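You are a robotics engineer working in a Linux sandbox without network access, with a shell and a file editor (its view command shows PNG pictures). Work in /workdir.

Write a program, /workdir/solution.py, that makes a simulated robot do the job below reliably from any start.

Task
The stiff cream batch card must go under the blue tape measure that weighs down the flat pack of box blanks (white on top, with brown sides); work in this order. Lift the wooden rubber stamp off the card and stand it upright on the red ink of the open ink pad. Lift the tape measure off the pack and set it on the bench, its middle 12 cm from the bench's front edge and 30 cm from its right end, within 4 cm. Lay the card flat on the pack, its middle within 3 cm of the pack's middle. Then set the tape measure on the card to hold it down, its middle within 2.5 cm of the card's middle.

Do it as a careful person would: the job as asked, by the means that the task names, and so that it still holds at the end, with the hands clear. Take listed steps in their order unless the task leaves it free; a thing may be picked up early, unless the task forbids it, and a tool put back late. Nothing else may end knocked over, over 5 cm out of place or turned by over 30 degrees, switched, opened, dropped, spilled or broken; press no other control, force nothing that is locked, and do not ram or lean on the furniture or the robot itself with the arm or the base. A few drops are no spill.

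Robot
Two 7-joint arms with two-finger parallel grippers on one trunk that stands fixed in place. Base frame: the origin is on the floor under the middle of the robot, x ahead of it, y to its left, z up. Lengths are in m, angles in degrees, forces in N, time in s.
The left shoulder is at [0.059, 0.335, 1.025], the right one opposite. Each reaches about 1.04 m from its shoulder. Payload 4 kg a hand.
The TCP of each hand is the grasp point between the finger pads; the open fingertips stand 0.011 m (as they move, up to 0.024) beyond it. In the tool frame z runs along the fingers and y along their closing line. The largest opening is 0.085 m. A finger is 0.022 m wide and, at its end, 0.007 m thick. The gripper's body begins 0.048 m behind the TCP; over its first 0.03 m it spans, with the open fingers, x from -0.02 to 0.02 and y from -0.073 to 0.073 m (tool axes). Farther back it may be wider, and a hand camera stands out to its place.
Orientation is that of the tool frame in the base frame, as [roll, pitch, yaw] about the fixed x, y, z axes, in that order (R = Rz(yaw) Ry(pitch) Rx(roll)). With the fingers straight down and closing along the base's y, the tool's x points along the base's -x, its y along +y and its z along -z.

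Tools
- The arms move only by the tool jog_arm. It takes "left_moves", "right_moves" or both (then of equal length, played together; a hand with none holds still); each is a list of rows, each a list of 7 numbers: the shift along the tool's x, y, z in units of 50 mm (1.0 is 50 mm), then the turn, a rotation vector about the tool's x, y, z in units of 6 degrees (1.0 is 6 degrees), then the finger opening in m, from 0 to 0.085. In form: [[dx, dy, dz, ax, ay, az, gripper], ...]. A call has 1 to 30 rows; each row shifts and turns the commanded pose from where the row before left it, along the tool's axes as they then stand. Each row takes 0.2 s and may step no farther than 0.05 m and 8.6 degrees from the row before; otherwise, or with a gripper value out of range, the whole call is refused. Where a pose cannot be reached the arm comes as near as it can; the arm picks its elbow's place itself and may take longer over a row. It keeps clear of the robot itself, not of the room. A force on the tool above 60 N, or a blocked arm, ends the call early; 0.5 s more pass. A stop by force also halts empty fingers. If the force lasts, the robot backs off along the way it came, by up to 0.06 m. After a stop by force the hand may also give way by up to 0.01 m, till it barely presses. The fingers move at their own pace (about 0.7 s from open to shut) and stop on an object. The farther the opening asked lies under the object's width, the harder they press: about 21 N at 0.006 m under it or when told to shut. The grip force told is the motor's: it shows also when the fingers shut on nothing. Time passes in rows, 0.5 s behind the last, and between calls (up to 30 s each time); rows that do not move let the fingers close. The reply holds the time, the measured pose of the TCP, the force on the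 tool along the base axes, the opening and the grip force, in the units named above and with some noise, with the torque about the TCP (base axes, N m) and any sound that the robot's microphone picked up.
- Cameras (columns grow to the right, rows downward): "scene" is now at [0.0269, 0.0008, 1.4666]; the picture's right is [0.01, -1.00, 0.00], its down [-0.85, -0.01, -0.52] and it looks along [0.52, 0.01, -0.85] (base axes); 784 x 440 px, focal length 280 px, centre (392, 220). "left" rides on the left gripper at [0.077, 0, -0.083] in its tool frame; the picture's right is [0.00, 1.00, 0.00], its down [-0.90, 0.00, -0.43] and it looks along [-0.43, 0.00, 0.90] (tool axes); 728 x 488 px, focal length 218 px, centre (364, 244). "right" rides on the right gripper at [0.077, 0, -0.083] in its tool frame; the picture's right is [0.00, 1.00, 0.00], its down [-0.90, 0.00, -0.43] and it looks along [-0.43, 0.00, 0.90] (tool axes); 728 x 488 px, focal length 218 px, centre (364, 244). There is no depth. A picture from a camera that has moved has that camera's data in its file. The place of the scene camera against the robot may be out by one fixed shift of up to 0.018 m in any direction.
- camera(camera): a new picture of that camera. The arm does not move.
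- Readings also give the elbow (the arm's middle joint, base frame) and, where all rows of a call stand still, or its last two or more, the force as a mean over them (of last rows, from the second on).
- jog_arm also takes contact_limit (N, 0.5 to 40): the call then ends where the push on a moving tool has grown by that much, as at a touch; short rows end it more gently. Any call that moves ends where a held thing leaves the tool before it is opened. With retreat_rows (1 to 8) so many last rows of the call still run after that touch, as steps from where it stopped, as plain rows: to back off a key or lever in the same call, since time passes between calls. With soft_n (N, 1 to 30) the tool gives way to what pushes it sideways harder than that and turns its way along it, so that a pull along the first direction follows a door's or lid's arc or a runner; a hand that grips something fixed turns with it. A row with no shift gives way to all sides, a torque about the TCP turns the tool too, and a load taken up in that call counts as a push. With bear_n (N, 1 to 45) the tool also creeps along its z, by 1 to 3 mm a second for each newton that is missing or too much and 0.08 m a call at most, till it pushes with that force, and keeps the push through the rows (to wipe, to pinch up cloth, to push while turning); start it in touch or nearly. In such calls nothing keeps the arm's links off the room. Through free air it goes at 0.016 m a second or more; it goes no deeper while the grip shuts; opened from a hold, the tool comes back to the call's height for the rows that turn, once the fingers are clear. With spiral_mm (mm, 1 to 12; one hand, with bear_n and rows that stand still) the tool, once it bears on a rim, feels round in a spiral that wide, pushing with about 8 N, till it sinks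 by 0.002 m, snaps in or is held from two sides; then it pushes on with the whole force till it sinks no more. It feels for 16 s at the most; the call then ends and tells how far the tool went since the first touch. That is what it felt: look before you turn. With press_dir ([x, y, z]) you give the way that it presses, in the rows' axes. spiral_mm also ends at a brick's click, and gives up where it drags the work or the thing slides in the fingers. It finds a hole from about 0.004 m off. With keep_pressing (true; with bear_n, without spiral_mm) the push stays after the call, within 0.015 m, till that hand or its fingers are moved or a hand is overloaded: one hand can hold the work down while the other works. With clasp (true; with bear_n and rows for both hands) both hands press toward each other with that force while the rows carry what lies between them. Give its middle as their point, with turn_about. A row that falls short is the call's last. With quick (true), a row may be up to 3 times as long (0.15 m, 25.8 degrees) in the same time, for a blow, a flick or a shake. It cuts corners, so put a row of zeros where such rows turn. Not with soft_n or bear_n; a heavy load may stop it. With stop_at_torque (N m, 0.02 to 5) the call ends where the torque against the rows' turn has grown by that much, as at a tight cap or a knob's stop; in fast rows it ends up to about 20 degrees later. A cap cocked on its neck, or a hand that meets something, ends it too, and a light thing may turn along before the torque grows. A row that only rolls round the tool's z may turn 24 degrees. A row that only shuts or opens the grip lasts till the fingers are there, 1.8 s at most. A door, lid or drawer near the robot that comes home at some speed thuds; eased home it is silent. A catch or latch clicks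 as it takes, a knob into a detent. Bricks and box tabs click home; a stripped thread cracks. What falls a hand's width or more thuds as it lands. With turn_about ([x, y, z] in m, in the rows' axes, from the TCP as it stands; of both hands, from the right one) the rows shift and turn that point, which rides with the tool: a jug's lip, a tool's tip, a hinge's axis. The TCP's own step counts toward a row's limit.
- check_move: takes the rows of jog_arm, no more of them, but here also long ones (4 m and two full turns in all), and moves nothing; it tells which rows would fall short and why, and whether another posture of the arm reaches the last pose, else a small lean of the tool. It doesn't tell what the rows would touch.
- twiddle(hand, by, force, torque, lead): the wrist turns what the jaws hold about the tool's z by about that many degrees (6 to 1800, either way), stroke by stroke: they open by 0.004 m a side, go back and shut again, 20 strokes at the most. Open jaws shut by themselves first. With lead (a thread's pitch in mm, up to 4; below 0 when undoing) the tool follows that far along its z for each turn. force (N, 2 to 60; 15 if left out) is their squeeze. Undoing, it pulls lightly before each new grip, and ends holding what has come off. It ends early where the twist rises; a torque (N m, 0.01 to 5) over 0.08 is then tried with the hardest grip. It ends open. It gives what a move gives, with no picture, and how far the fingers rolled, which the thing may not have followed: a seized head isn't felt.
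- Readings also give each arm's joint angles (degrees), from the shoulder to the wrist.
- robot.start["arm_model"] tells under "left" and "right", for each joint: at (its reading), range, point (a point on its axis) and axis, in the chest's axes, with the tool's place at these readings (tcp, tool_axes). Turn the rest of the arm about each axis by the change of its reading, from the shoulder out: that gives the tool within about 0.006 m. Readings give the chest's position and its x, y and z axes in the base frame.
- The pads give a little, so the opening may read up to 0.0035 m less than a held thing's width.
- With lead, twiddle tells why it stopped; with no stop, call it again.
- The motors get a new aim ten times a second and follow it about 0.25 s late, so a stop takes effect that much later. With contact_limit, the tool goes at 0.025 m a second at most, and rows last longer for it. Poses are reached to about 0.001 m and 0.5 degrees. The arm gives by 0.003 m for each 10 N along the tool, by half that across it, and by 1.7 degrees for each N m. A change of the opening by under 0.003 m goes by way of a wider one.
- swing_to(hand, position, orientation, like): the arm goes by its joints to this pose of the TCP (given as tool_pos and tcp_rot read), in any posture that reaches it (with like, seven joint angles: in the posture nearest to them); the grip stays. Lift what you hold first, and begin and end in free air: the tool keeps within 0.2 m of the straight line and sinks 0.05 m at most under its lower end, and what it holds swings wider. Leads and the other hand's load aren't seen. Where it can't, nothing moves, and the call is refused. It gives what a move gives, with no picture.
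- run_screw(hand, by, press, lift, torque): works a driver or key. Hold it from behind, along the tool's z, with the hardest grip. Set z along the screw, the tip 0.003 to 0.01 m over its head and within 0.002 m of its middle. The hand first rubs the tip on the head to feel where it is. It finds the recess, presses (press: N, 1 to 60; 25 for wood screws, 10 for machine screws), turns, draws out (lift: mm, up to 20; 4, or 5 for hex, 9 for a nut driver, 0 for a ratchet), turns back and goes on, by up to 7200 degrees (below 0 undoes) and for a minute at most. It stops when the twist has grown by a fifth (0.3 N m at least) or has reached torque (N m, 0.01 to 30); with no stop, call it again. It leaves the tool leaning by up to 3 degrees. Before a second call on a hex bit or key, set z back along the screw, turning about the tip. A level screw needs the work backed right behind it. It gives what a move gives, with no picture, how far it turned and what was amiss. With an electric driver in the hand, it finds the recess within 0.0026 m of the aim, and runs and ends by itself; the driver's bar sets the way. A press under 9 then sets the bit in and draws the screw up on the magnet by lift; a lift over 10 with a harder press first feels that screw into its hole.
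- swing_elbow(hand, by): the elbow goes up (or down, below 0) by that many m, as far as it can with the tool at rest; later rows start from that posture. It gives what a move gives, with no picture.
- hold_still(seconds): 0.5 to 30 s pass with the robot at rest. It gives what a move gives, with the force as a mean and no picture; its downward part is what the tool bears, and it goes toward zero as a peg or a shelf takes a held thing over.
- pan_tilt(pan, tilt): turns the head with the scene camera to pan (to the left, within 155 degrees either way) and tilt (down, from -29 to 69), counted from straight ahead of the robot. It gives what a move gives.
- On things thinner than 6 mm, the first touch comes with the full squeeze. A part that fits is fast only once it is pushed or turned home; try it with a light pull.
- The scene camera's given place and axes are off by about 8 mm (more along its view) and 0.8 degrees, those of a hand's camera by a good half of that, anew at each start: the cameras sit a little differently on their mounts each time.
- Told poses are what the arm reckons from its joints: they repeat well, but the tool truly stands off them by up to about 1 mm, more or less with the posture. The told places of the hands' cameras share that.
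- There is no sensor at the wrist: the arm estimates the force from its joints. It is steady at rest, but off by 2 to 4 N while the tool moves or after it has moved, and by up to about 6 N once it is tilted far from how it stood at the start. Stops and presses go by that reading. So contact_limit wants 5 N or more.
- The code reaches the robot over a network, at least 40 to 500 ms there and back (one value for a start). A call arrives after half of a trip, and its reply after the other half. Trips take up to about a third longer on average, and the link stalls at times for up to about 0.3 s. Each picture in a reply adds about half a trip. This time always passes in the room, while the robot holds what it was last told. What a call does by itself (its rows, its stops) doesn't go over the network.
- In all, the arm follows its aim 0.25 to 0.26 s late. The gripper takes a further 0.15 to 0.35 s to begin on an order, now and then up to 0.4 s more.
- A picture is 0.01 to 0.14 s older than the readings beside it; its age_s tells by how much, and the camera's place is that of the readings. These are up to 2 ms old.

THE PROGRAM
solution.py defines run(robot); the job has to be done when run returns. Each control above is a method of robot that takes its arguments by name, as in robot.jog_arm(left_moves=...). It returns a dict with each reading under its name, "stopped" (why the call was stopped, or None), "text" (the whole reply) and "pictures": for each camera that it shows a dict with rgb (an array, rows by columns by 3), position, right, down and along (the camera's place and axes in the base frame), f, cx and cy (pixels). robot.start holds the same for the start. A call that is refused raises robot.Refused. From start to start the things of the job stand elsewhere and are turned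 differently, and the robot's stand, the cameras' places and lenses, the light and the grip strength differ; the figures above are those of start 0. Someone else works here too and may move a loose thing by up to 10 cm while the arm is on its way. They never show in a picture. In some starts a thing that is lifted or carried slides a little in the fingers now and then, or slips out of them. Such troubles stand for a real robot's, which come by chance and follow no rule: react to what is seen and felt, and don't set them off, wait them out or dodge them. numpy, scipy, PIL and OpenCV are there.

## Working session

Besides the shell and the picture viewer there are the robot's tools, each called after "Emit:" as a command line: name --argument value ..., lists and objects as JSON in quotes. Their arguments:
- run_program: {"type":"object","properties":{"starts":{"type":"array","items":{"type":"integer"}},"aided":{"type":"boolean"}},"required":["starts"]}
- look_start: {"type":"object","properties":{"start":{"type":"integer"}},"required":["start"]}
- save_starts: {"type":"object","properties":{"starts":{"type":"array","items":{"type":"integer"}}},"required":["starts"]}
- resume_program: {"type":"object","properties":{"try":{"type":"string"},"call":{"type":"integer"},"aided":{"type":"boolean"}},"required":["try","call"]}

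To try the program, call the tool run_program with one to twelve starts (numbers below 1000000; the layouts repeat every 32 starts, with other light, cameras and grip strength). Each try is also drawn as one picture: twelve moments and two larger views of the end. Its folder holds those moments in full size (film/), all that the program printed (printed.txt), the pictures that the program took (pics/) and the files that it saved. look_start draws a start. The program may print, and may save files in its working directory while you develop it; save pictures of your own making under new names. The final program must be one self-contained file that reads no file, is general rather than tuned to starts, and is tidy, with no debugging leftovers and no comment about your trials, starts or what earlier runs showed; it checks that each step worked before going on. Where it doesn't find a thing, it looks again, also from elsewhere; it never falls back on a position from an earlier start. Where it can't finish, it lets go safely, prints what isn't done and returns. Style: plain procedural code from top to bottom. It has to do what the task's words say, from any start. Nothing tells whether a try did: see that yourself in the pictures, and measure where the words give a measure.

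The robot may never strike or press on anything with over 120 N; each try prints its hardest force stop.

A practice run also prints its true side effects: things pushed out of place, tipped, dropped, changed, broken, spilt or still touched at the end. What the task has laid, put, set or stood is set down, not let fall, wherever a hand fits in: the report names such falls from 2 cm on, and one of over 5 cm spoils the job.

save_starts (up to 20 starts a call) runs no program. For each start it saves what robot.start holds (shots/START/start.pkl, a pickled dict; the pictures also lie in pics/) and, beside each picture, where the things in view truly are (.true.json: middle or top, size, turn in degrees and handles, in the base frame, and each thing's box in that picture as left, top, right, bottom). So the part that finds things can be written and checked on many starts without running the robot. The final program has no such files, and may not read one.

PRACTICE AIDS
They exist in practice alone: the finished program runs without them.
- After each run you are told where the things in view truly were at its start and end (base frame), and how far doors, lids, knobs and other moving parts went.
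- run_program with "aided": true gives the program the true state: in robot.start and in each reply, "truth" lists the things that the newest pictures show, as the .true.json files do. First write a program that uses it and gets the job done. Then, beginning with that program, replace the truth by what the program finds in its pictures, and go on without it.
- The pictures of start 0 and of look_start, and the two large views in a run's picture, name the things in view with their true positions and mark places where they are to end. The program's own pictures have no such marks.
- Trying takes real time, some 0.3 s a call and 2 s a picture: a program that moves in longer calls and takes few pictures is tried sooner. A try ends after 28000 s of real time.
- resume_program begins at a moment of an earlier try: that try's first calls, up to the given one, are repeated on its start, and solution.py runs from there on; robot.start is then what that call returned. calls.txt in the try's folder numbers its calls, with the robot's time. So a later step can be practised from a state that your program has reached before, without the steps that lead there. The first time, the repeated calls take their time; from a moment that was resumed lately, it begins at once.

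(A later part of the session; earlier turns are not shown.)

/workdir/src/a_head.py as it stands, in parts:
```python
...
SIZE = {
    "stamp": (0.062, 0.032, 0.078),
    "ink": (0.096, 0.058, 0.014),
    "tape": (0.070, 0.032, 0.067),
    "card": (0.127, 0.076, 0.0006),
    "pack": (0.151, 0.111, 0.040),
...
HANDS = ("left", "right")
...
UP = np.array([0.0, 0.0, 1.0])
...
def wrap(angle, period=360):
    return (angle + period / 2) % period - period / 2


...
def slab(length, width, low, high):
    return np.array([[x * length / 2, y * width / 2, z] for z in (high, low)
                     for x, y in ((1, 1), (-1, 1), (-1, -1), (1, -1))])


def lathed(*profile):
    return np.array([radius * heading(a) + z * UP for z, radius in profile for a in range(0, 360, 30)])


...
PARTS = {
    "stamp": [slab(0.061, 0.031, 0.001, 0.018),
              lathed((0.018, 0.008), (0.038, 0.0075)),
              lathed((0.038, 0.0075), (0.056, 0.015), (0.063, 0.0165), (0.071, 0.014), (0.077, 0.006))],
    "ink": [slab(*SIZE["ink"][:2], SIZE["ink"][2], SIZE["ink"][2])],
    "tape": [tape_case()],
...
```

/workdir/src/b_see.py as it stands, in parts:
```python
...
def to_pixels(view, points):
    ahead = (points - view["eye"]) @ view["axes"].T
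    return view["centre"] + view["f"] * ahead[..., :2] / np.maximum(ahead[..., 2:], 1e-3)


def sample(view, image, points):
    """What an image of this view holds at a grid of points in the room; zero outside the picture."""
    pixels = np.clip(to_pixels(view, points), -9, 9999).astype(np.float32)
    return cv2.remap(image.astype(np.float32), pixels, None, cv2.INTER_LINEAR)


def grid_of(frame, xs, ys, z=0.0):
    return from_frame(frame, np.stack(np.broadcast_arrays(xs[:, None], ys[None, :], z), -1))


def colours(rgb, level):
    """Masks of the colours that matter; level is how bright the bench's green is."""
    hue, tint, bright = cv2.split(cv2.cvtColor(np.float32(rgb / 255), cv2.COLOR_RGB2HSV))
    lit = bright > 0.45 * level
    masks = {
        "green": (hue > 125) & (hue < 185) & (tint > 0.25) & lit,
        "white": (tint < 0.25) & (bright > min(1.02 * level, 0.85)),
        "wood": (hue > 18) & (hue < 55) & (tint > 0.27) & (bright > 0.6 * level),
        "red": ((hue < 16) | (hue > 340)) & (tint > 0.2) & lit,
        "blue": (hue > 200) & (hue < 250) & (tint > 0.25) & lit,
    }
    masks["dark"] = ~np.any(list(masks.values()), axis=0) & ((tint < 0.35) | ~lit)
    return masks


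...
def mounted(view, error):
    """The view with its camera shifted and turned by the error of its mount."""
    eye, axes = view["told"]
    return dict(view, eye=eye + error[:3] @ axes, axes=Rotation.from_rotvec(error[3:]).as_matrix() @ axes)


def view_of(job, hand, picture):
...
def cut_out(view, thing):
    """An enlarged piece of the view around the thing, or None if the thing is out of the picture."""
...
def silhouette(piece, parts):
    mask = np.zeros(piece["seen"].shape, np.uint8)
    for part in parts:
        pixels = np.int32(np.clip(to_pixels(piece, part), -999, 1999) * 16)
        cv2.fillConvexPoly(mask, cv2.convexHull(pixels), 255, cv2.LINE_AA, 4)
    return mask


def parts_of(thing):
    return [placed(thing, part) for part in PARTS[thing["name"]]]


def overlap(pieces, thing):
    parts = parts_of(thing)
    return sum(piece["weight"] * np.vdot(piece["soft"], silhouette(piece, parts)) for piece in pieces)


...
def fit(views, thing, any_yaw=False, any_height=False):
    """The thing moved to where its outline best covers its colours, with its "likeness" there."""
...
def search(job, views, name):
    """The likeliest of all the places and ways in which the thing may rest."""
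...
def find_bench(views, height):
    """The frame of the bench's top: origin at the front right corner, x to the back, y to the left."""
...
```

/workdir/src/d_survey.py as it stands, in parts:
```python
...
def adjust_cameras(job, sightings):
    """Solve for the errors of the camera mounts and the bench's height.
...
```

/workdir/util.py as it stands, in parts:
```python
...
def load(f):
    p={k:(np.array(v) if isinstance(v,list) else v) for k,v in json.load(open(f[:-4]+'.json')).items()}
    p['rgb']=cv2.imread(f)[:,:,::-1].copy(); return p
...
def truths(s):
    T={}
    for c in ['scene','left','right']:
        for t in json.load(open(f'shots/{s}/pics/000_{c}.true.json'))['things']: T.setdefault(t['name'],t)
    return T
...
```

```bash
cd /workdir; cat src/c_move.py; cat src/d_survey.py; cat util.py; cat kin.py; cat mont.py
```

```text
# ---------------------------------------------------------------- moving

def tcp_of(job, hand):
    return np.array(job["readings"][hand + "_tool_pos"])


def wrist_offset(hand, tcp, attitude):
    return tcp - HAND_LENGTH * tool_axes(attitude)[:, 2] - SHOULDER[hand]


def within_reach(hand, tcp, attitude):
    """The TCP drawn towards the shoulder as far as the arm's length calls for."""
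    offset = wrist_offset(hand, tcp, attitude)
    level = np.linalg.norm(offset[:2])
    spare = np.sqrt(max((ARM_REACH - 0.005) ** 2 - offset[2] ** 2, 0.0)) - level
    return tcp + min(spare, 0.0) * np.array([*offset[:2], 0.0]) / level


def steps_along(job, hand, path, step, turn):
    """Short steps from where the hand is through a path of (TCP, attitude) pairs."""
    poses = [(tcp_of(job, hand), job["attitude"][hand])]
    for tcp, attitude in path:
        from_tcp, from_attitude = poses[-1]
        count = int(max(np.linalg.norm(tcp - from_tcp) / step, np.linalg.norm(attitude - from_attitude) / turn)) + 1
        poses += list(zip(np.linspace(from_tcp, tcp, count + 1), np.linspace(from_attitude, attitude, count + 1)))[1:]
    return poses


def rows_of(poses, opening):
    rows = []
    for (tcp, attitude), (next_tcp, next_attitude) in zip(poses, poses[1:]):
        axes = tool_axes(attitude)
        turn = Rotation.from_matrix(axes.T @ tool_axes(next_attitude)).as_rotvec(degrees=True)
        rows.append([*((next_tcp - tcp) @ axes / 0.05).tolist(), *(turn / 6).tolist(), float(opening)])
    return rows


def play(job, hand, poses, **options):
    """Jog through the poses. Returns why the robot stopped early, or None."""
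    rows = rows_of(poses, job["opening"][hand])
    for first in range(0, len(rows), 30):
        part = rows[first:first + 30]
        job["readings"] = job["robot"].jog_arm(**{hand + "_moves": part}, **options)
        midway_yaw = poses[first + len(part) // 2][1][0]
        job["attitude"][hand] = attitude_of(tool_pose(job["readings"], hand)[1], midway_yaw)
        if job["readings"]["stopped"]:
            return job["readings"]["stopped"]
    return None


def move(job, hand, tcp, attitude=None, step=0.03, turn=6.0, **options):
    attitude = job["attitude"][hand] if attitude is None else np.array(attitude, float)
    return play(job, hand, steps_along(job, hand, [(tcp, attitude)], step, turn), **options)


def is_at(job, hand, tcp, attitude, tolerance=0.004):
    return (np.linalg.norm(tcp_of(job, hand) - tcp) < tolerance
            and np.abs(job["attitude"][hand] - attitude).max() < 3)


def can_follow(job, hand, path):
    poses = steps_along(job, hand, path, 0.2, 40.0)
    try:
        reply = job["robot"].check_move(**{hand + "_moves": rows_of(poses, job["opening"][hand])})
    except job["robot"].Refused:
        return False
    return "every row is in reach" in reply["text"]


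def set_fingers(job, hand, opening):
    """Open or shut the fingers and return how far apart they then are."""
    job["opening"][hand] = opening
    play(job, hand, [(tcp_of(job, hand), job["attitude"][hand])] * 6)
    return job["readings"][hand + "_gripper_width"]


def route(job, hand, tcp, attitude):
    """A path to the pose that stays above what stands on the bench."""
    clear = job["bench"]["at"][2] + 0.17
    here = tcp_of(job, hand)
    ends = [(here, job["attitude"][hand]), (tcp, np.array(attitude, float))]
    if distance(here, tcp) < 0.04 and np.abs(ends[0][1] - ends[1][1]).max() < 20:
        return ends[1:]
    return [(point + max(clear - point[2], 0.0) * UP, angles) for point, angles in ends] + ends[1:]


def travel(job, hand, tcp, attitude):
    """Take the empty hand to a pose. Returns whether it got there."""
    poses = steps_along(job, hand, route(job, hand, tcp, attitude), 0.036, 7.5)
    poses[1:-1] = [(within_reach(hand, point, angles), angles) for point, angles in poses[1:-1]]
    steps = steps_along(job, hand, poses[1:], 0.048, 8.4)
    if play(job, hand, steps) is None and not is_at(job, hand, tcp, attitude, 0.002):
        move(job, hand, tcp, attitude)
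    return is_at(job, hand, tcp, attitude)


def facing(hand, bearing, lean):
    """The attitude with the fingers leaning towards a bearing and the camera above them."""
    return np.array([bearing + 180.0 * SIDE[hand], -lean, 0.0])


def bearing_to(hand, point):
    offset = point - SHOULDER[hand]
    return np.degrees(np.arctan2(offset[1], offset[0]))


def backed_off(point, attitude, gap):
    return point - gap * tool_axes(attitude)[:, 2]


def stand_by(job, hand):
    """Park the hand high on its own side, where its camera watches the other hand's work."""
    bench = job["bench"]["at"]
    post = np.array([max(bench[0] - 0.03, 0.45), 0.45 * SIDE[hand], bench[2] + 0.29])
    attitude = facing(hand, -40 * SIDE[hand], 25)
    job["opening"][hand] = 0.085
    if not is_at(job, hand, post, attitude, 0.02):
        travel(job, hand, post, attitude)


def hover_over(job, hand, point, gap=0.2, swing=0.0, lean=25.0):
    """Point the fingers at a place from some way off, so that the camera sees it ahead of them."""
    attitude = facing(hand, bearing_to(hand, point) + swing, lean)
    return travel(job, hand, within_reach(hand, backed_off(point, attitude, gap), attitude), attitude)


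# ---------------------------------------------------------------- surveying

def adjust_cameras(job, sightings):
    """Solve for the errors of the camera mounts and the bench's height.

    Each sighting is a view, a thing's name and the pixel of its middle. Returns the worst miss in pixels.
    """
    names = sorted({name for _, name, _ in sightings})

    def misses(x):
        places = {name: np.array([*x[13 + 2 * i:15 + 2 * i], x[12] + SIZE[name][2]]) for i, name in enumerate(names)}
        errors = dict(zip(HANDS, x[:12].reshape(2, 6)))
        seen = [to_pixels(mounted(view, errors[view["hand"]]), places[name]) - pixel for view, name, pixel in sightings]
        return np.concatenate(seen + [0.5 * x[:12] / np.tile([0.004] * 3 + [0.007] * 3, 2)])

    guess = np.concatenate([np.zeros(12), job["bench"]["at"][2:]] + [job["things"][name]["at"][:2] for name in names])
    solved = least_squares(misses, guess, loss="soft_l1", f_scale=0.7, x_scale=0.005)
    job["mount"] = dict(zip(HANDS, solved.x[:12].reshape(2, 6)))
    job["bench"]["at"][2] = solved.x[12]
    return np.abs(solved.fun[:-12]).max()


import json,cv2,numpy as np
def load(f):
    p={k:(np.array(v) if isinstance(v,list) else v) for k,v in json.load(open(f[:-4]+'.json')).items()}
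    p['rgb']=cv2.imread(f)[:,:,::-1].copy(); return p
def proj(p,X):
    d=np.asarray(X,float)-p['position']; z=d@p['along']
    return np.stack([p['cx']+p['f']*(d@p['right'])/z,p['cy']+p['f']*(d@p['down'])/z],-1)
def truths(s):
    T={}
    for c in ['scene','left','right']:
        for t in json.load(open(f'shots/{s}/pics/000_{c}.true.json'))['things']: T.setdefault(t['name'],t)
    return T
def planeview(p,o,a,b,n=300,res=0.0004):
    i,j=np.mgrid[:n,:n]; X=np.array(o)+((j-n/2)*res)[...,None]*np.array(a)+((n/2-i)*res)[...,None]*np.array(b)
    uv=proj(p,X).astype(np.float32); im=cv2.remap(p['rgb'][:,:,::-1],uv[...,0],uv[...,1],cv2.INTER_CUBIC)
    for k in range(0,n,25):
        im[k,::4]=(255,0,255); im[::4,k]=(255,0,255)
    return im
import numpy as np, pickle
from scipy.spatial.transform import Rotation as Rot
np.set_printoptions(precision=3, suppress=True, linewidth=200)
d=pickle.load(open('shots/1/start.pkl','rb')); M=d['arm_model']; CH=np.array(d['chest position'])
def frame(a):
    return Rot.from_euler('ZYX', [a[0], -a[1], a[2]], degrees=True).as_matrix() @ np.diag([-1., 1, -1])
def rod(a,t):
    K=np.array([[0,-a[2],a[1]],[a[2],0,-a[0]],[-a[1],a[0],0]]); return np.eye(3)+np.sin(t)*K+(1-np.cos(t))*K@K
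def fk(h,q):
    m=M[h]; R=np.eye(3); t=CH.copy(); P=[];A=[]
    for i in range(7):
        p=np.array(m['point'][i]); a=np.array(m['axis'][i]); a/=np.linalg.norm(a)
        P.append(R@p+t); A.append(R@a)
        Ri=rod(a,np.radians(q[i]-m['at'][i])); t=t+R@(p-Ri@p); R=R@Ri
    return R@m['tcp']+t, R@np.array(m['tool_axes']).T, np.array(P), np.array(A)
def ik(h,p,R,q,it=60):
    lim=np.array(M[h]['range']); q=np.array(q,float)
    for k in range(it):
        t,Q,P,A=fk(h,q)
        e=np.r_[p-t,0.3*Rot.from_matrix(R@Q.T).as_rotvec()]
        if np.linalg.norm(e)<5e-4: return q
        J=np.vstack([np.cross(A,t-P).T,0.3*A.T])
        dq=np.degrees(J.T@np.linalg.solve(J@J.T+1e-3*np.eye(6),e))
        q=np.clip(q+dq/max(1,abs(dq).max()/25),lim[:,0],lim[:,1])
def plate(P,t):
    pts=np.vstack([np.linspace(P[3],P[5],8),np.linspace(P[5],P[6],4),np.linspace(P[1],P[3],8)[3:]])
    dd=np.maximum(np.maximum([-0.3,-0.375,0.85]-pts,pts-[0.22,0.375,0.9]),0)
    return np.linalg.norm(dd,axis=1).min()-0.046
def fam(h,p,R,n=150,seed=0):
    rng=np.random.default_rng(seed); lim=np.array(M[h]['range']); out=[]
    for i in range(n):
        q=ik(h,p,R,rng.uniform(lim[:,0],lim[:,1])*0.9)
        if q is None: continue
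        t,Q,P,A=fk(h,q)
        out.append((min((q-lim[:,0]).min(),(lim[:,1]-q).min()),plate(P,t),q,P[3]))
    return out
if __name__=='__main__':
  for edge,y in [(0.45,-0.08),(0.55,0.02)]:
    for az in (65,50):
        R=frame([az-90,0,90]); p=np.array([edge-0.025,y-0.067,0.78])
        o=[x for x in fam('right',p,R) if x[1]>0.0 and x[2][1]>0]
        print(edge,y,az,len(o))
        o.sort(key=lambda x:-x[3][2])
        for x in o[::max(1,len(o)//7)]: print('   m %.0f plate %.3f'%x[:2],np.round(x[2]),x[3])
import cv2,numpy as np,sys
out=sys.argv[1]; cols=int(sys.argv[2]); sc=float(sys.argv[3])
ims=[]
for f in sys.argv[4:]:
    a=cv2.imread(f); b=np.zeros((488,728,3),np.uint8)
    if a.shape[:2]!=(488,728):
        k=min(728/a.shape[1],488/a.shape[0]); a=cv2.resize(a,None,fx=k,fy=k,interpolation=cv2.INTER_AREA)
    b[:a.shape[0],:a.shape[1]]=a[:488,:728]
    cv2.putText(b,f.split('/')[-1][:-4],(4,16),0,0.55,(0,255,255),2)
    ims.append(b)
while len(ims)%cols: ims.append(np.zeros_like(ims[0]))
m=np.vstack([np.hstack(ims[i:i+cols]) for i in range(0,len(ims),cols)])
cv2.imwrite(out,cv2.resize(m,None,fx=sc,fy=sc,interpolation=cv2.INTER_AREA))
```

```bash
cd /workdir; tail -60 solution.py; ls runs/008_start7 runs/008_start7/pics; cat runs/008_start7/printed.txt | head -40; cat t1.py; nproc
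```

```text
    steps = steps_along(job, hand, poses[1:], 0.048, 8.4)
    if play(job, hand, steps) is None and not is_at(job, hand, tcp, attitude, 0.002):
        move(job, hand, tcp, attitude)
    return is_at(job, hand, tcp, attitude)


def facing(hand, bearing, lean):
    """The attitude with the fingers leaning towards a bearing and the camera above them."""
    return np.array([bearing + 180.0 * SIDE[hand], -lean, 0.0])


def bearing_to(hand, point):
    offset = point - SHOULDER[hand]
    return np.degrees(np.arctan2(offset[1], offset[0]))


def backed_off(point, attitude, gap):
    return point - gap * tool_axes(attitude)[:, 2]


def stand_by(job, hand):
    """Park the hand high on its own side, where its camera watches the other hand's work."""
    bench = job["bench"]["at"]
    post = np.array([max(bench[0] - 0.03, 0.45), 0.45 * SIDE[hand], bench[2] + 0.29])
    attitude = facing(hand, -40 * SIDE[hand], 25)
    job["opening"][hand] = 0.085
    if not is_at(job, hand, post, attitude, 0.02):
        travel(job, hand, post, attitude)


def hover_over(job, hand, point, gap=0.2, swing=0.0, lean=25.0):
    """Point the fingers at a place from some way off, so that the camera sees it ahead of them."""
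    attitude = facing(hand, bearing_to(hand, point) + swing, lean)
    return travel(job, hand, within_reach(hand, backed_off(point, attitude, gap), attitude), attitude)


import pickle
def run(robot):
    job = {"robot": robot, "readings": robot.start, "things": {}, "mount": {h: np.zeros(6) for h in HANDS},
           "opening": {h: 0.085 for h in HANDS},
           "attitude": {h: attitude_of(tool_pose(robot.start, h)[1], 140 * SIDE[h]) for h in HANDS}}
    V = [view_of(job, h, robot.start["pictures"][h]) for h in HANDS]
    job["bench"] = b = find_bench(V, USUAL_BENCH_HEIGHT)
    log = []
    def snap(tag, h):
        r = robot.camera(camera=h)
        log.append((tag, h, r["pictures"][h], {k: v for k, v in job["readings"].items() if k != 'pictures'}, r.get('truth')))
    e = b["at"][0]
    for h, y in (("right", -0.2), ("left", 0.2)):
        print(h, travel(job, h, np.array([max(e - 0.04, 0.44), y, 1.07]), facing(h, 0, 25)), job["readings"][h+"_joint angles"])
    for h in HANDS: snap('survey', h)
    stand_by(job, "left")
    for h, p in (("right", from_frame(b, [0.12, 0.55, 0.0])), ("left", from_frame(b, [0.12, 0.65, 0.0]))):
        for sw, lean, gap in ((-60, 15, 0.22), (0, 45, 0.24), (70, 30, 0.2), (150, 0, 0.2)):
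            ok = hover_over(job, h, p, gap, sw * -SIDE[h], lean)
            print(h, sw, ok, np.round(job["readings"][h+"_joint angles"]), job["readings"]["time_s"])
            snap('cal', h)
        stand_by(job, h)
    for h in HANDS: snap('post', h)
    pickle.dump((log, robot.start['truth']), open('log.pkl', 'wb'))
runs/008_start7:
calls.txt
film
film.png
log.pkl
pics
printed.txt
solution.py

runs/008_start7/pics:
000_left.json
000_left.png
000_right.json
000_right.png
000_scene.json
000_scene.png
005_left.json
005_left.png
006_right.json
006_right.png
010_right.json
010_right.png
012_right.json
012_right.png
016_right.json
016_right.png
018_right.json
018_right.png
022_left.json
022_left.png
025_left.json
025_left.png
027_left.json
027_left.png
030_left.json
030_left.png
033_left.json
033_left.png
034_right.json
034_right.png
right True [-2.2, 7.0, -27.3, 100.7, 16.7, 51.1, -32.2]
left True [25.3, 5.4, 3.4, 101.9, 11.4, 49.8, -27.5]
right -60 True [ 31.  46. -14.  50.  26.  81. -78.] 18.3
right 0 True [   2.   17.  -28.  131.  145.   14. -142.] 23.1
right 70 True [ -2.  51. -12.  52. 158. -78. -85.] 27.1
right 150 True [ 32.  56.  30.  30. 155. -96. -22.] 30.8
left -60 True [ 46.  46.  28.  51.  -6.  79. -62.] 39.6
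left 0 True [ 39.  15.  19. 133.  27. -14. -27.] 42.7
left 70 True [-20.  74. -94.  52.  53.  87.  59.] 47.4
left 150 True [ 13.  67. -81.  26.  72. 107. 134.] 51.0
import pickle,time,sys
from util import truths
exec(open('src/a_head.py').read()+open('src/b_see.py').read())
np.set_printoptions(precision=1,suppress=True,linewidth=200)
N={'card':'batch card','pack':'pack of box blanks','ink':'pad','stamp':'rubber stamp','tape':'tape measure'}
for s in range(0,32,2):
    d=pickle.load(open(f'shots/{s}/start.pkl','rb')); T=truths(s); t0=time.time()
    job={'mount':{h:np.zeros(6) for h in HANDS},'readings':d,'things':{}}
    V=[view_of(job,h,d['pictures'][h]) for h in HANDS]
    b=find_bench(V,0.78); c=np.array(T['batch card']['centre'])
    line=f"{s} bench {(b['at']-c+[0.09,0.52,0])[:2]*1000} {b['yaw']:.1f} " if b else 'nobench'
    job['bench']=b
    for n in N:
        t=search(job,V,n); tr=T[N[n]]
        if t['likeness']>0.3: job['things'][n]=t
        if 'at' in t: line+=f"|{n} {t['likeness']:.2f} {np.round((t['at']-tr.get('centre',tr.get('top')))[:2]*1000).astype(int)} {wrap(t['yaw']-tr['yaw']+(90 if n=='pack' else 0),180):.0f}{'L' if t['lying'] else ''}"
        else: line+=f'|{n} none'
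    print(line,round(time.time()-t0,1))
2
```

View /workdir/start0/pics/000_scene.png

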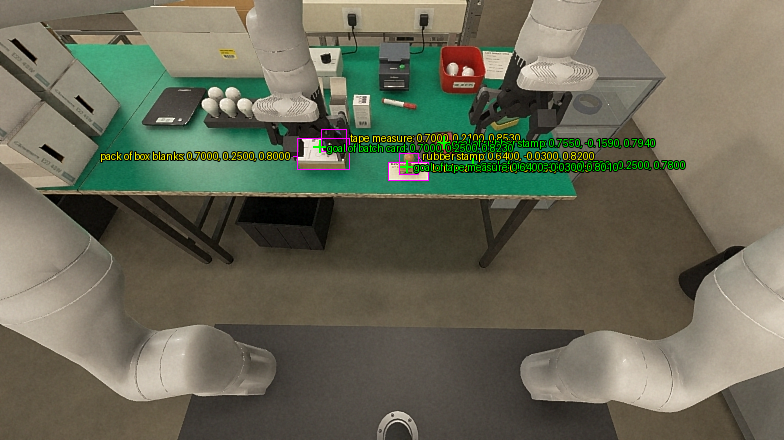

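```bash
cd /workdir; python mont.py view/m.png 3 0.66 $(ls runs/008_start7/pics/0*_{left,right}.png | sort | tail -12)
```

```text
(no output)
```

View /workdir/view/m.png

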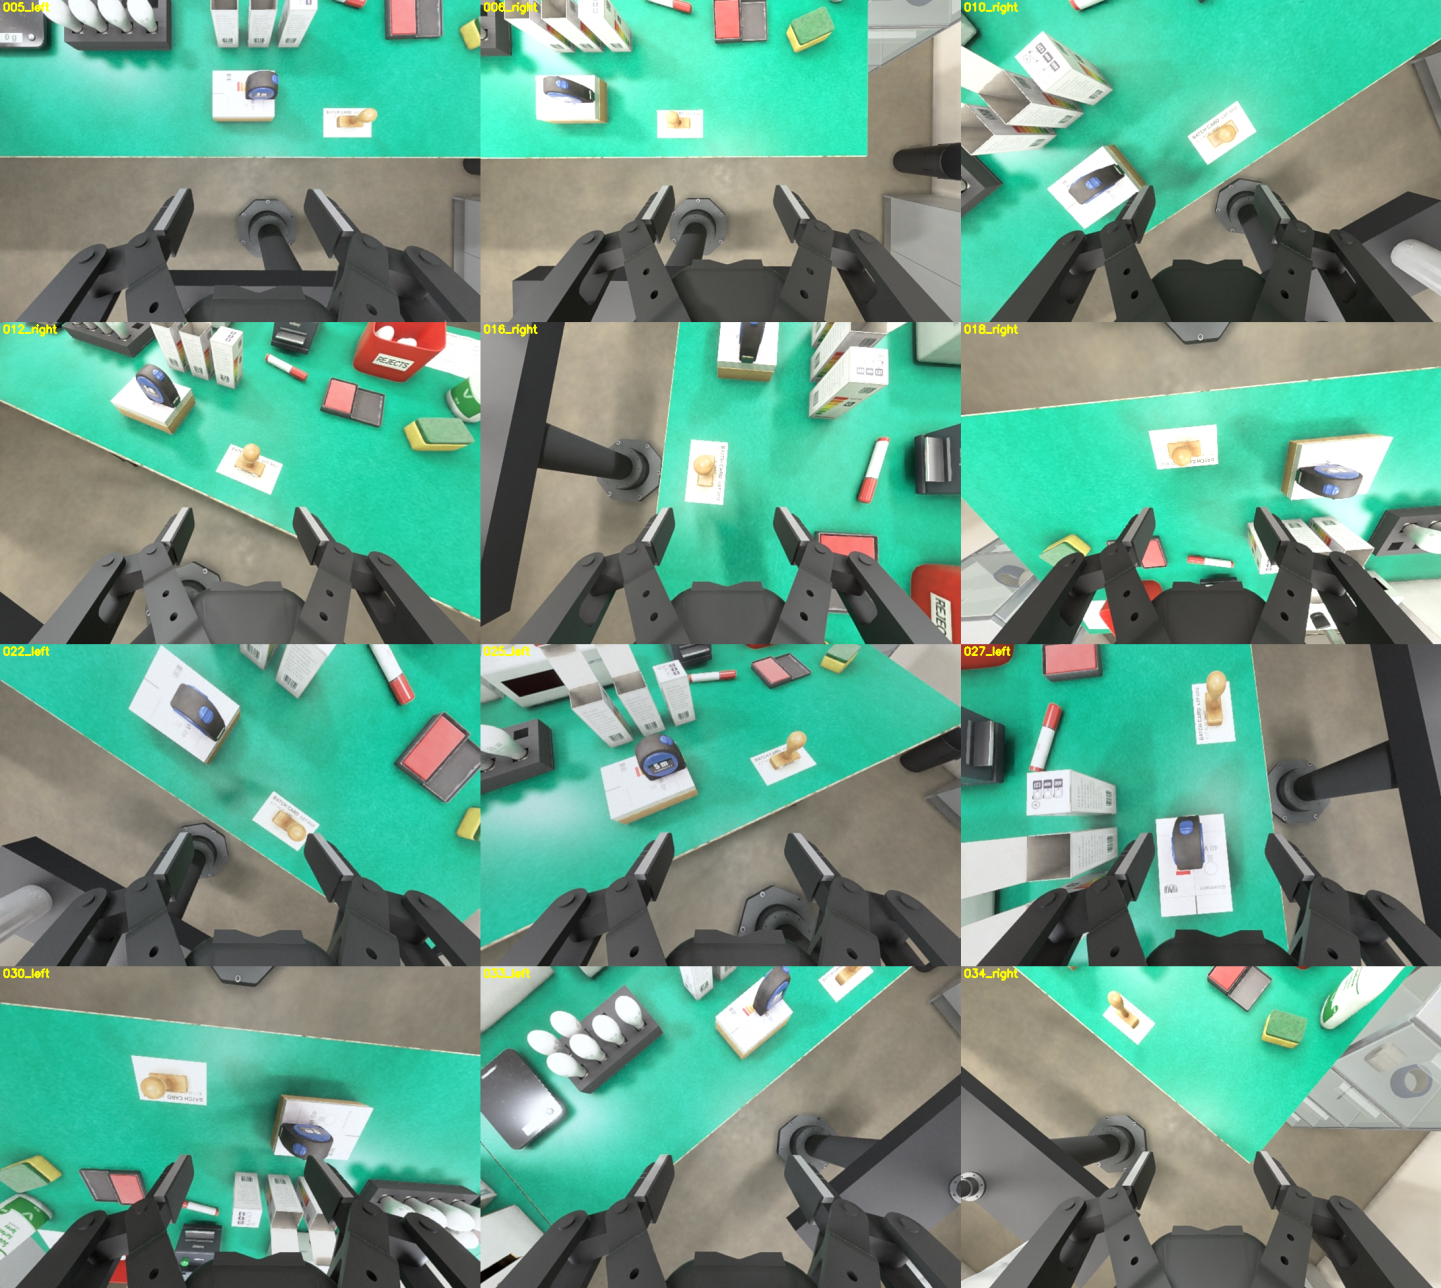

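```bash
cd /workdir; cat > t2.py <<'EOF'
import pickle,time,sys
exec(open('src/a_head.py').read()+open('src/b_see.py').read()+open('src/c_move.py').read()+open('src/d_survey.py').read())
np.set_printoptions(precision=1,suppress=True,linewidth=200)
N={'card':'batch card','pack':'pack of box blanks','ink':'pad','stamp':'rubber stamp','tape':'tape measure'}
def err(t,T):
    tr=T[N[t['name']]]; n=t['name']
    return f"{n} {t['likeness']:.2f} {np.round((t['at']-tr.get('centre',tr.get('top')))[:2]*1000,1)} {wrap(t['yaw']-tr['yaw']+(90 if n=='pack' else 0),180):.0f}{'L' if t['lying'] else ''}"
for s in (7,13,16,19):
    log,T0=pickle.load(open(f'runs/008_start{s}/log.pkl','rb'))
    T={}
    for e in log:
        for t in (e[4] or []): T.setdefault(t['name'],t)
    job={'mount':{h:np.zeros(6) for h in HANDS},'things':{}}
    V=[]
    for tag,h,p,r,_ in log:
        job['readings']=r; V.append(view_of(job,h,p))
    job['bench']=b=find_bench(V[:2],0.78); print(s,'bench',b['at']*1000,b['yaw'])
    for n in N:
        job['things'][n]=search(job,V[:2],n)
    print(' | '.join(err(t,T) for t in job['things'].values()))
    for sel in ([0,1,2,3,4,5,6,7,8,9],[0,1,3,4,7,8],[0,1,3,5,7,9],[0,1,5,9]):
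        S=[]
        job['mount']={h:np.zeros(6) for h in HANDS}
        for i in sel:
            for n in ('card','pack','ink'):
                t=fit([V[i]],job['things'][n])
                if t['likeness']>0.6: S.append((V[i],n,to_pixels(V[i],t['at']+SIZE[n][2]*UP)))
        j2=dict(job,bench=dict(b,at=b['at'].copy()))
        w=adjust_cameras(j2,S)
        print(' n',len(S),'worst',round(w,1),'z',round(j2['bench']['at'][2],4),[np.round(m*[1000,1000,1000,573,573,573]) for m in j2['mount'].values()])
        W=[mounted(v,j2['mount'][v['hand']]) for v in V]
        for i in (3,7):
            print('    ',' | '.join(err(fit([W[i]],t),T) for t in job['things'].values()))
EOF
python t2.py
```

```text
7 bench [ 548.4 -603.4  780. ] -0.06179274184711366
card 0.55 [-0.3 -8.8] 0 | pack 0.56 [ 2.3 -9.1] 0 | ink 0.33 [  2.9 -13.2] -7 | stamp 0.20 [  1.8 -16.2] 2 | tape 0.63 [ 2.8 -8.6] -9
 n 21 worst 4.2 z 0.7785 [array([-6.,  3.,  7., -2.,  5.,  1.]), array([-2.,  4., -3., -6., -0.,  0.])]
     card 0.70 [-1.5 -2. ] 0 | pack 0.53 [-2.6 -1. ] 0 | ink 0.66 [-1.3 -2. ] 2 | stamp 0.45 [-1.5 -3.1] -12 | tape 0.76 [-6.1 -5.5] -1
     card 0.64 [-0.1 -1. ] 0 | pack 0.71 [1.9 2.2] 0 | ink 0.90 [-1.  -1.3] -1 | stamp 0.50 [-0.4 -0.4] 12 | tape 0.83 [-0.4  1.1] 4
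 n 14 worst 2.6 z 0.7795 [array([-5.,  1.,  8., -2.,  4.,  0.]), array([-1.,  0., -6., -0.,  1., -0.])]
     card 0.70 [-1.  -1.7] 0 | pack 0.54 [-2.4 -0.3] -0 | ink 0.72 [-1.8 -2. ] 1 | stamp 0.48 [-0.6 -2.5] -11 | tape 0.78 [-4.8 -4. ] -1
     card 0.64 [ 0.4 -2. ] -0 | pack 0.71 [2.6 0.9] 0 | ink 0.92 [-0.8 -2.5] 0 | stamp 0.50 [ 0.4 -1.8] 12 | tape 0.84 [-0.2  0.1] 4
 n 13 worst 1.5 z 0.7792 [array([-8.,  1.,  7.,  0.,  3.,  1.]), array([-1.,  1., -4.,  0.,  1.,  0.])]
     card 0.69 [-1.7 -1.9] 0 | pack 0.51 [-3.5 -2.6] 0 | ink 0.77 [-4.4 -0.8] -1 | stamp 0.46 [-1.2 -2.7] -12 | tape 0.76 [-7.2 -7.7] -2
     card 0.64 [ 0.5 -0.6] -0 | pack 0.70 [2.3 2.6] 0 | ink 0.93 [-1.3  0.4] 1 | stamp 0.51 [ 0.4 -0.1] 11 | tape 0.84 [-0.2  1.8] 5
 n 8 worst 0.7 z 0.7843 [array([-11.,  -0.,   2.,   4.,   1.,  -2.]), array([-2.,  1., -2., -1.,  4., -5.])]
     card 0.67 [-2.6  0. ] -0 | pack 0.53 [-2.  -0.6] -1 | ink 0.84 [-9.3  0.7] 0 | stamp 0.44 [-2.1 -0.7] -13 | tape 0.76 [-5.8 -6.2] -2
     card 0.64 [-0.1 -1.5] -1 | pack 0.72 [4.4 6.1] 0 | ink 0.93 [-0.3 -2.7] 1 | stamp 0.56 [ 0.5 -2.1] 10 | tape 0.84 [4.  4.3] 3
13 bench [ 446.2 -553.7  780. ] -0.11710639004471995
card 0.64 [-2.2  2.2] 0 | pack 0.64 [-2.5  5.5] 0 | ink 0.69 [-1.8  1.9] 2 | stamp 0.64 [-1.8  1.5] -2 | tape 0.79 [-0.2  5.8] -2
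 n 26 worst 2.9 z 0.7807 [array([ 5.,  2.,  4., -4., -1., -3.]), array([-6., -3.,  0.,  4., -2., -8.])]
     card 0.72 [-0.9  0.9] -0 | pack 0.55 [1.4 2.6] -0 | ink 0.83 [-4.6 -1. ] -0 | stamp 0.65 [0.  0.4] -9 | tape 0.73 [-0.7 -1.2] -2
     card 0.67 [-0.8  0.5] -0 | pack 0.71 [2.1 1.1] -0 | ink 0.72 [-3.8  0.9] -0 | stamp 0.70 [-0.7 -0.1] 8 | tape 0.88 [-1.1 -1.4] 7
 n 16 worst 1.8 z 0.7797 [array([ 6.,  3.,  3., -5., -1., -0.]), array([-4., -1.,  3., -1., -1., -5.])]
     card 0.72 [-0.9  0.4] -0 | pack 0.55 [0.6 1.6] -0 | ink 0.82 [-5.  -1.3] -0 | stamp 0.61 [-0.4 -1. ] -10 | tape 0.73 [-1.9 -2.9] -2
     card 0.67 [-1.1  0.1] -0 | pack 0.71 [1.  0.9] 0 | ink 0.69 [-3.9  0.7] -0 | stamp 0.70 [-0.9 -0.7] 8 | tape 0.88 [-2.4 -1.4] 7
 n 15 worst 2.5 z 0.7804 [array([ 6.,  1.,  3., -2.,  0., -2.]), array([-5., -3.,  2.,  3., -1., -6.])]
     card 0.72 [-1.3  1.3] 0 | pack 0.54 [0.2 2.4] -0 | ink 0.83 [-5.  -0.6] -0 | stamp 0.63 [-0.5  0.4] -10 | tape 0.73 [-2.3 -2.3] -2
     card 0.67 [-0.4 -0.2] -1 | pack 0.72 [2.7 1.3] -0 | ink 0.72 [-3.8  1.7] -2 | stamp 0.70 [-0.1 -1. ] 8 | tape 0.89 [-0.2 -1.7] 7
 n 10 worst 1.5 z 0.7828 [array([ 5., -1.,  0.,  2., -1., -0.]), array([-6., -1., -1.,  2., -1., -8.])]
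     card 0.72 [-2.6  1. ] -0 | pack 0.55 [0.3 3.9] -0 | ink 0.82 [-5.1 -1.8] -0 | stamp 0.65 [-1.5  0.3] -9 | tape 0.74 [-1.6  0.2] -1
     card 0.68 [-0.1 -1.4] -0 | pack 0.73 [2.5 2.9] -0 | ink 0.72 [-3.2  2.2] 0 | stamp 0.74 [ 0.7 -2. ] 8 | tape 0.88 [ 0.7 -0.2] 7
16 bench [ 504.9 -592.3  780. ] 0.04187113294135157Traceback (most recent call last):
  File "/workdir/t2.py", line 19, in <module>
    job['things'][n]=search(job,V[:2],n)
                     ~~~~~~^^^^^^^^^^^^^
  File "<string>", line 344, in search
  File "<string>", line 121, in is_over
  File "<string>", line 63, in in_frame
KeyError: 'at'
```

```bash
cd /workdir; cat > t3.py <<'EOF'
import pickle,time,sys
exec(open('src/a_head.py').read()+open('src/b_see.py').read()+open('src/c_move.py').read()+open('src/d_survey.py').read())
np.set_printoptions(precision=1,suppress=True,linewidth=200)
N={'card':'batch card','pack':'pack of box blanks','ink':'pad','stamp':'rubber stamp','tape':'tape measure'}
def draw(v,t):
    p=cut_out(v,t)
    if p is None: return np.zeros((260,520,3),np.uint8)
    z=p['f']/v['f']; c=v['centre']-p['centre']/z
    rgb=cv2.warpAffine(v['rgb'],np.column_stack([np.eye(2),-c])*z,(260,260),flags=cv2.INTER_CUBIC)[:,:,::-1].copy()
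    m=silhouette(p,parts_of(t)); cs,_=cv2.findContours(np.uint8(m>127),0,1)
    b=cv2.cvtColor(np.uint8(127+127*p['says']),cv2.COLOR_GRAY2BGR)
    cv2.drawContours(b,cs,-1,(255,0,255),1)
    return np.hstack([rgb,b])
if __name__=='__main__':
  rows=[]
  for s in (7,13,16,19):
    log,T0=pickle.load(open(f'runs/008_start{s}/log.pkl','rb'))
    T={}
    for e in log:
        for t in (e[4] or []): T.setdefault(t['name'],t)
    job={'mount':{h:np.zeros(6) for h in HANDS},'things':{}}
    row=[]
    for i in (3,4,7):
        tag,h,p,r,_=log[i]; job['readings']=r; v=view_of(job,h,p)
        tr=T[N['stamp']]
        t=fit([v],dict(name='stamp',at=np.array([*tr['centre'][:2],0.781]),yaw=tr['yaw'],lying=False))
        print(s,i,round(t['yaw']-tr['yaw']),round(t['likeness'],2),round(v['level'],2))
        row.append(draw(v,t))
    rows.append(np.hstack(row))
  cv2.imwrite('view/m.png',np.vstack(rows))
EOF
python t3.py
```

```text
7 3 -13 0.41 0.84
7 4 9 0.14 0.82
7 7 10 0.58 0.76
13 3 -8 0.62 0.81
13 4 2 0.7 0.77
13 7 8 0.72 0.8
16 3 -9 0.7 0.66
16 4 2 0.79 0.7
16 7 7 0.75 0.69
19 3 -8 0.64 0.85
19 4 2 0.77 0.78
19 7 7 0.77 0.72
```

View /workdir/view/m.png

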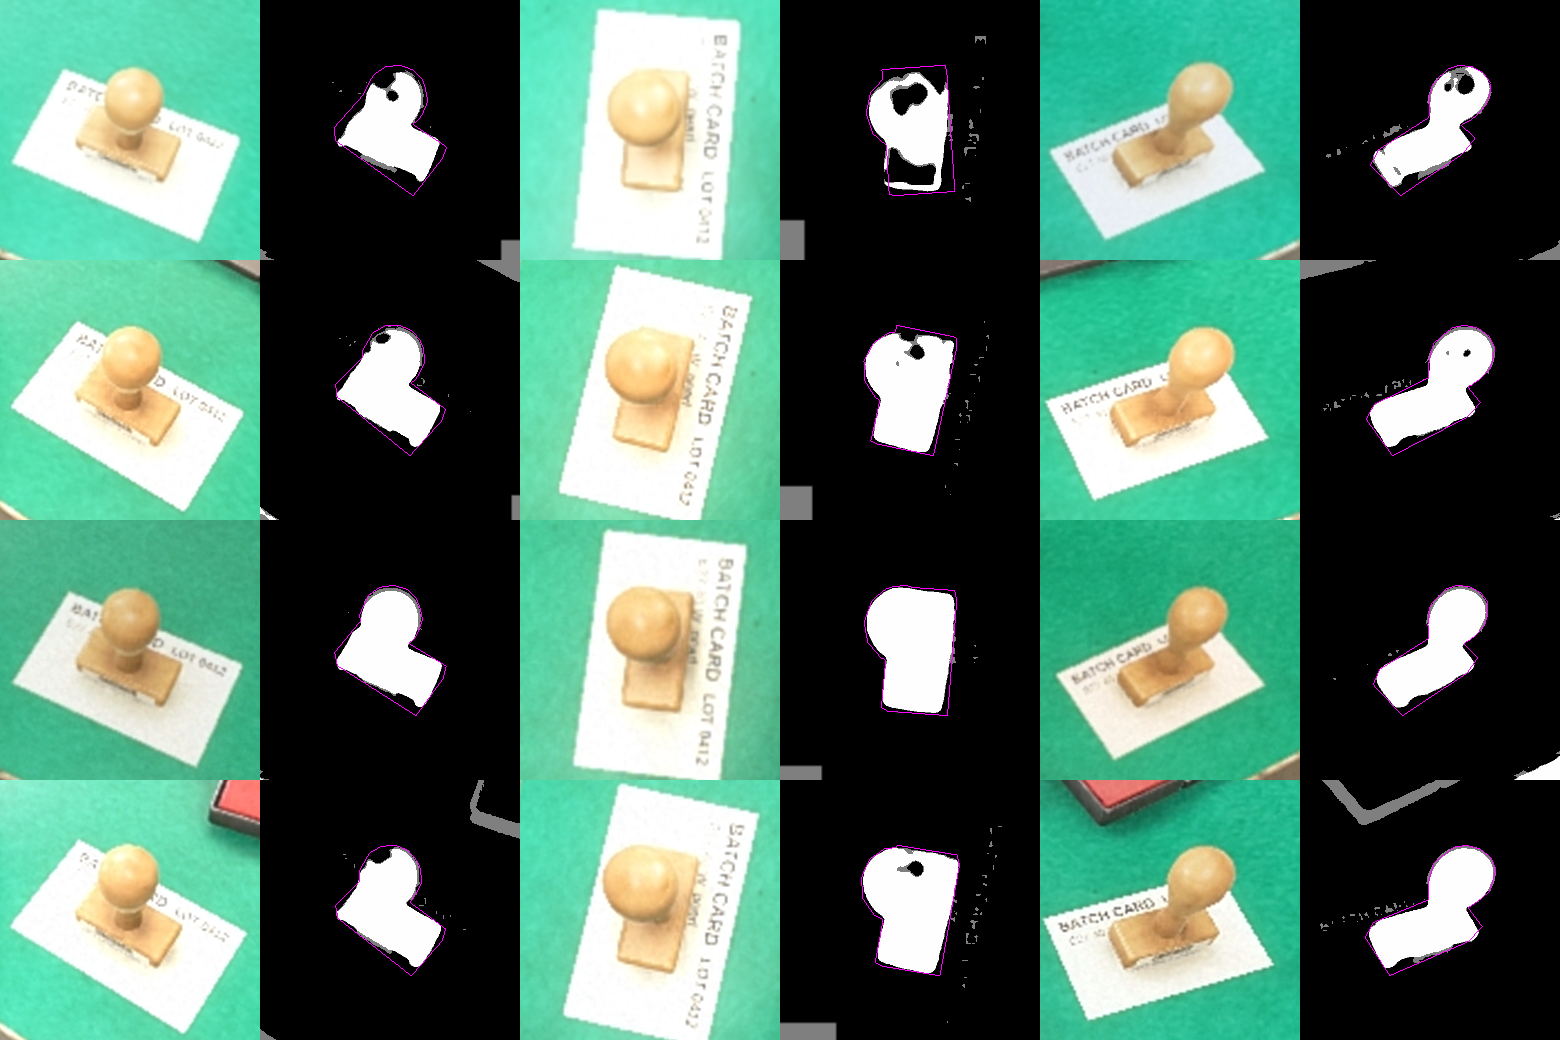

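```bash
cd /workdir; cat > t4.py <<'EOF'
from t3 import *
import t3
from util import truths
# colour stats
out=[]
for s in range(32):
    d=pickle.load(open(f'shots/{s}/start.pkl','rb')); T=truths(s)
    job={'mount':{h:np.zeros(6) for h in HANDS},'readings':d,'things':{}}
    for h in HANDS:
        v=view_of(job,h,d['pictures'][h])
        hsv=cv2.cvtColor(np.float32(cv2.GaussianBlur(v['rgb'],(0,0),0.7)/255),cv2.COLOR_RGB2HSV)
        c=np.array(T['batch card']['centre']); fr={'at':c,'yaw':0}
        g=grid_of(fr,np.arange(-0.03,0.03,0.002),np.arange(-0.055,0.055,0.002))
        if sample(v,v['seen'],g).mean()<0.9: continue
        S=sample(v,hsv[...,1],g)
        k=grid_of({'at':c+0.062*UP,'yaw':0},np.arange(-0.006,0.0061,0.002),np.arange(-0.006,0.0061,0.002))
        out.append((np.percentile(S,35),np.median(sample(v,hsv[...,1],k)),v['level']))
out=np.array(out); np.set_printoptions(precision=2)
print(np.sort(out[:,0])[-8:],np.sort(out[:,1])[:12],np.percentile(out[:,2],[0,50,100]))
EOF
python t4.py
sed -i 's/"wood": (hue > 18) \& (hue < 55) \& (tint > 0.27)/"wood": (hue > 18) \& (hue < 62) \& (tint > 0.22)/; s/"white": (tint < 0.25)/"white": (tint < 0.22)/' src/b_see.py
cat > t5.py <<'EOF'
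from t3 import *
import t3
from scipy.optimize import minimize
D=[]
for s in (7,13,16,19):
    log,T0=pickle.load(open(f'runs/008_start{s}/log.pkl','rb'))
    T={}
    for e in log:
        for t in (e[4] or []): T.setdefault(t['name'],t)
    job={'mount':{h:np.zeros(6) for h in HANDS},'things':{}}
    for i in range(2,10):
        tag,h,p,r,_=log[i]; job['readings']=r; v=view_of(job,h,p); tr=T[N['stamp']]
        t=fit([v],dict(name='stamp',at=np.array([*tr['centre'][:2],0.781]),yaw=tr['yaw'],lying=False))
        if t['likeness']>0.4: D.append([v,dict(t,yaw=tr['yaw']),cut_out(v,t),tr['yaw']])
def setp(x):
    x=x/1000
    t3.PARTS['stamp']=[slab(x[0],x[1],x[2],x[3]),lathed((x[3],x[4]),(0.038,x[5])),lathed((0.038,x[5]),(0.053,x[6]),(0.063,x[7]),(0.071,x[8]),(x[9],0.006))]
x=np.array([61,31,4,18,8,7.5,14,16.5,14,77.])
def sc(x):
    setp(x); return sum(overlap([d[2]],d[1]) for d in D)
for it in range(3):
    best=sc(x)
    for k in range(len(x)):
        for sg in (0.5,-0.5):
            while True:
                y=x.copy(); y[k]+=sg; s=sc(y)
                if s<=best: break
                best,x=s,y
    setp(x); e=[]
    for d in D:
        t=fit([d[0]],d[1]); e.append(t['yaw']-d[3]); d[1]=dict(t,yaw=d[3])
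    print(x,np.round(e))
EOF
python t5.py
```

```text
[0.07 0.08 0.08 0.08 0.1  0.12 0.13 0.14] [0.34 0.35 0.41 0.41 0.42 0.43 0.46 0.47 0.47 0.47 0.47 0.48] [0.6  0.71 0.86]
[59.  28.5  3.  16.   1.5  7.  13.5 16.  13.  77. ] [-0. -3.  2.  3. -1.  0.  0. -1. -0.  0. -0.  2. -0. -0. -0. -2. -1. -0.  1. -0. -0. -1. -2. -1. -1.  1.  2.  0.  0.]
[60.  28.5  4.  15.5  6.5  7.  14.  16.  13.  77. ] [-0. -2.  1.  3. -1.  0.  0. -1. -0.  0.  0.  2. -0. -0.  0. -1. -1. -1.  0.  0. -1. -1. -2. -1. -1.  1.  1.  0. -0.]
[60.  28.5  4.  15.5  6.5  7.  14.  16.  13.  77. ] [ 0. -2.  1.  3. -1.  0.  0. -1. -0.  0.  0.  1. -0. -0.  0. -1. -1. -1.  0.  0. -1. -1. -2. -1. -1.  0.  1.  0. -0.]
```

```bash
cd /workdir; python - <<'EOF'
import re
s=open('src/a_head.py').read()
a=s.index('    "stamp": [slab'); b=s.index('    "ink": [slab')
s=s[:a]+'''    "stamp": [slab(0.060, 0.0285, 0.004, 0.016),
              lathed((0.016, 0.007), (0.038, 0.007)),
              lathed((0.038, 0.007), (0.053, 0.014), (0.063, 0.016), (0.071, 0.013), (0.077, 0.006))],
'''+s[b:]
open('src/a_head.py','w').write(s)
EOF
cat > t6.py <<'EOF'
from t3 import *
rows=[]
for s in (7,16):
    log,T0=pickle.load(open(f'runs/008_start{s}/log.pkl','rb'))
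    T={}
    for e in log:
        for t in (e[4] or []): T.setdefault(t['name'],t)
    job={'mount':{h:np.zeros(6) for h in HANDS},'things':{}}
    for n,z,idx in (('tape',0.82,(3,6,7)),('pack',0.78,(3,5,7)),('ink',0.78,(1,3,6))):
        if s==16 and n=='ink': continue
        row=[]
        for i in idx:
            tag,h,p,r,_=log[i]; job['readings']=r; v=view_of(job,h,p)
            tr=T[N[n]]
            t=fit([v],dict(name=n,at=np.array([*tr.get('centre',tr.get('top'))[:2],z]),yaw=tr['yaw']-(90 if n=='pack' else 0),lying=False))
            print(s,n,i,round(wrap(t['yaw']-tr['yaw'],90)),round(t['likeness'],2))
            row.append(draw(v,t))
        rows.append(np.hstack(row))
cv2.imwrite('view/m.png',cv2.resize(np.vstack(rows),None,fx=0.8,fy=0.8,interpolation=cv2.INTER_AREA))
EOF
python t6.py; ls runs/007_start1/pics | tail
```

```text
7 tape 3 -3 0.71
7 tape 6 1 0.85
7 tape 7 3 0.83
7 pack 3 -2 0.5
7 pack 5 0 0.49
7 pack 7 0 0.73
7 ink 1 -1 0.9
7 ink 3 1 0.8
7 ink 6 0 0.76
16 tape 3 0 0.75
16 tape 6 0 0.85
16 tape 7 6 0.79
16 pack 3 0 0.62
16 pack 5 -1 0.56
16 pack 7 1 0.7
080_right.json
080_right.png
083_right.json
083_right.png
084_scene.json
084_scene.png
086_right.json
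086_right.png
088_left.json
088_left.png
```

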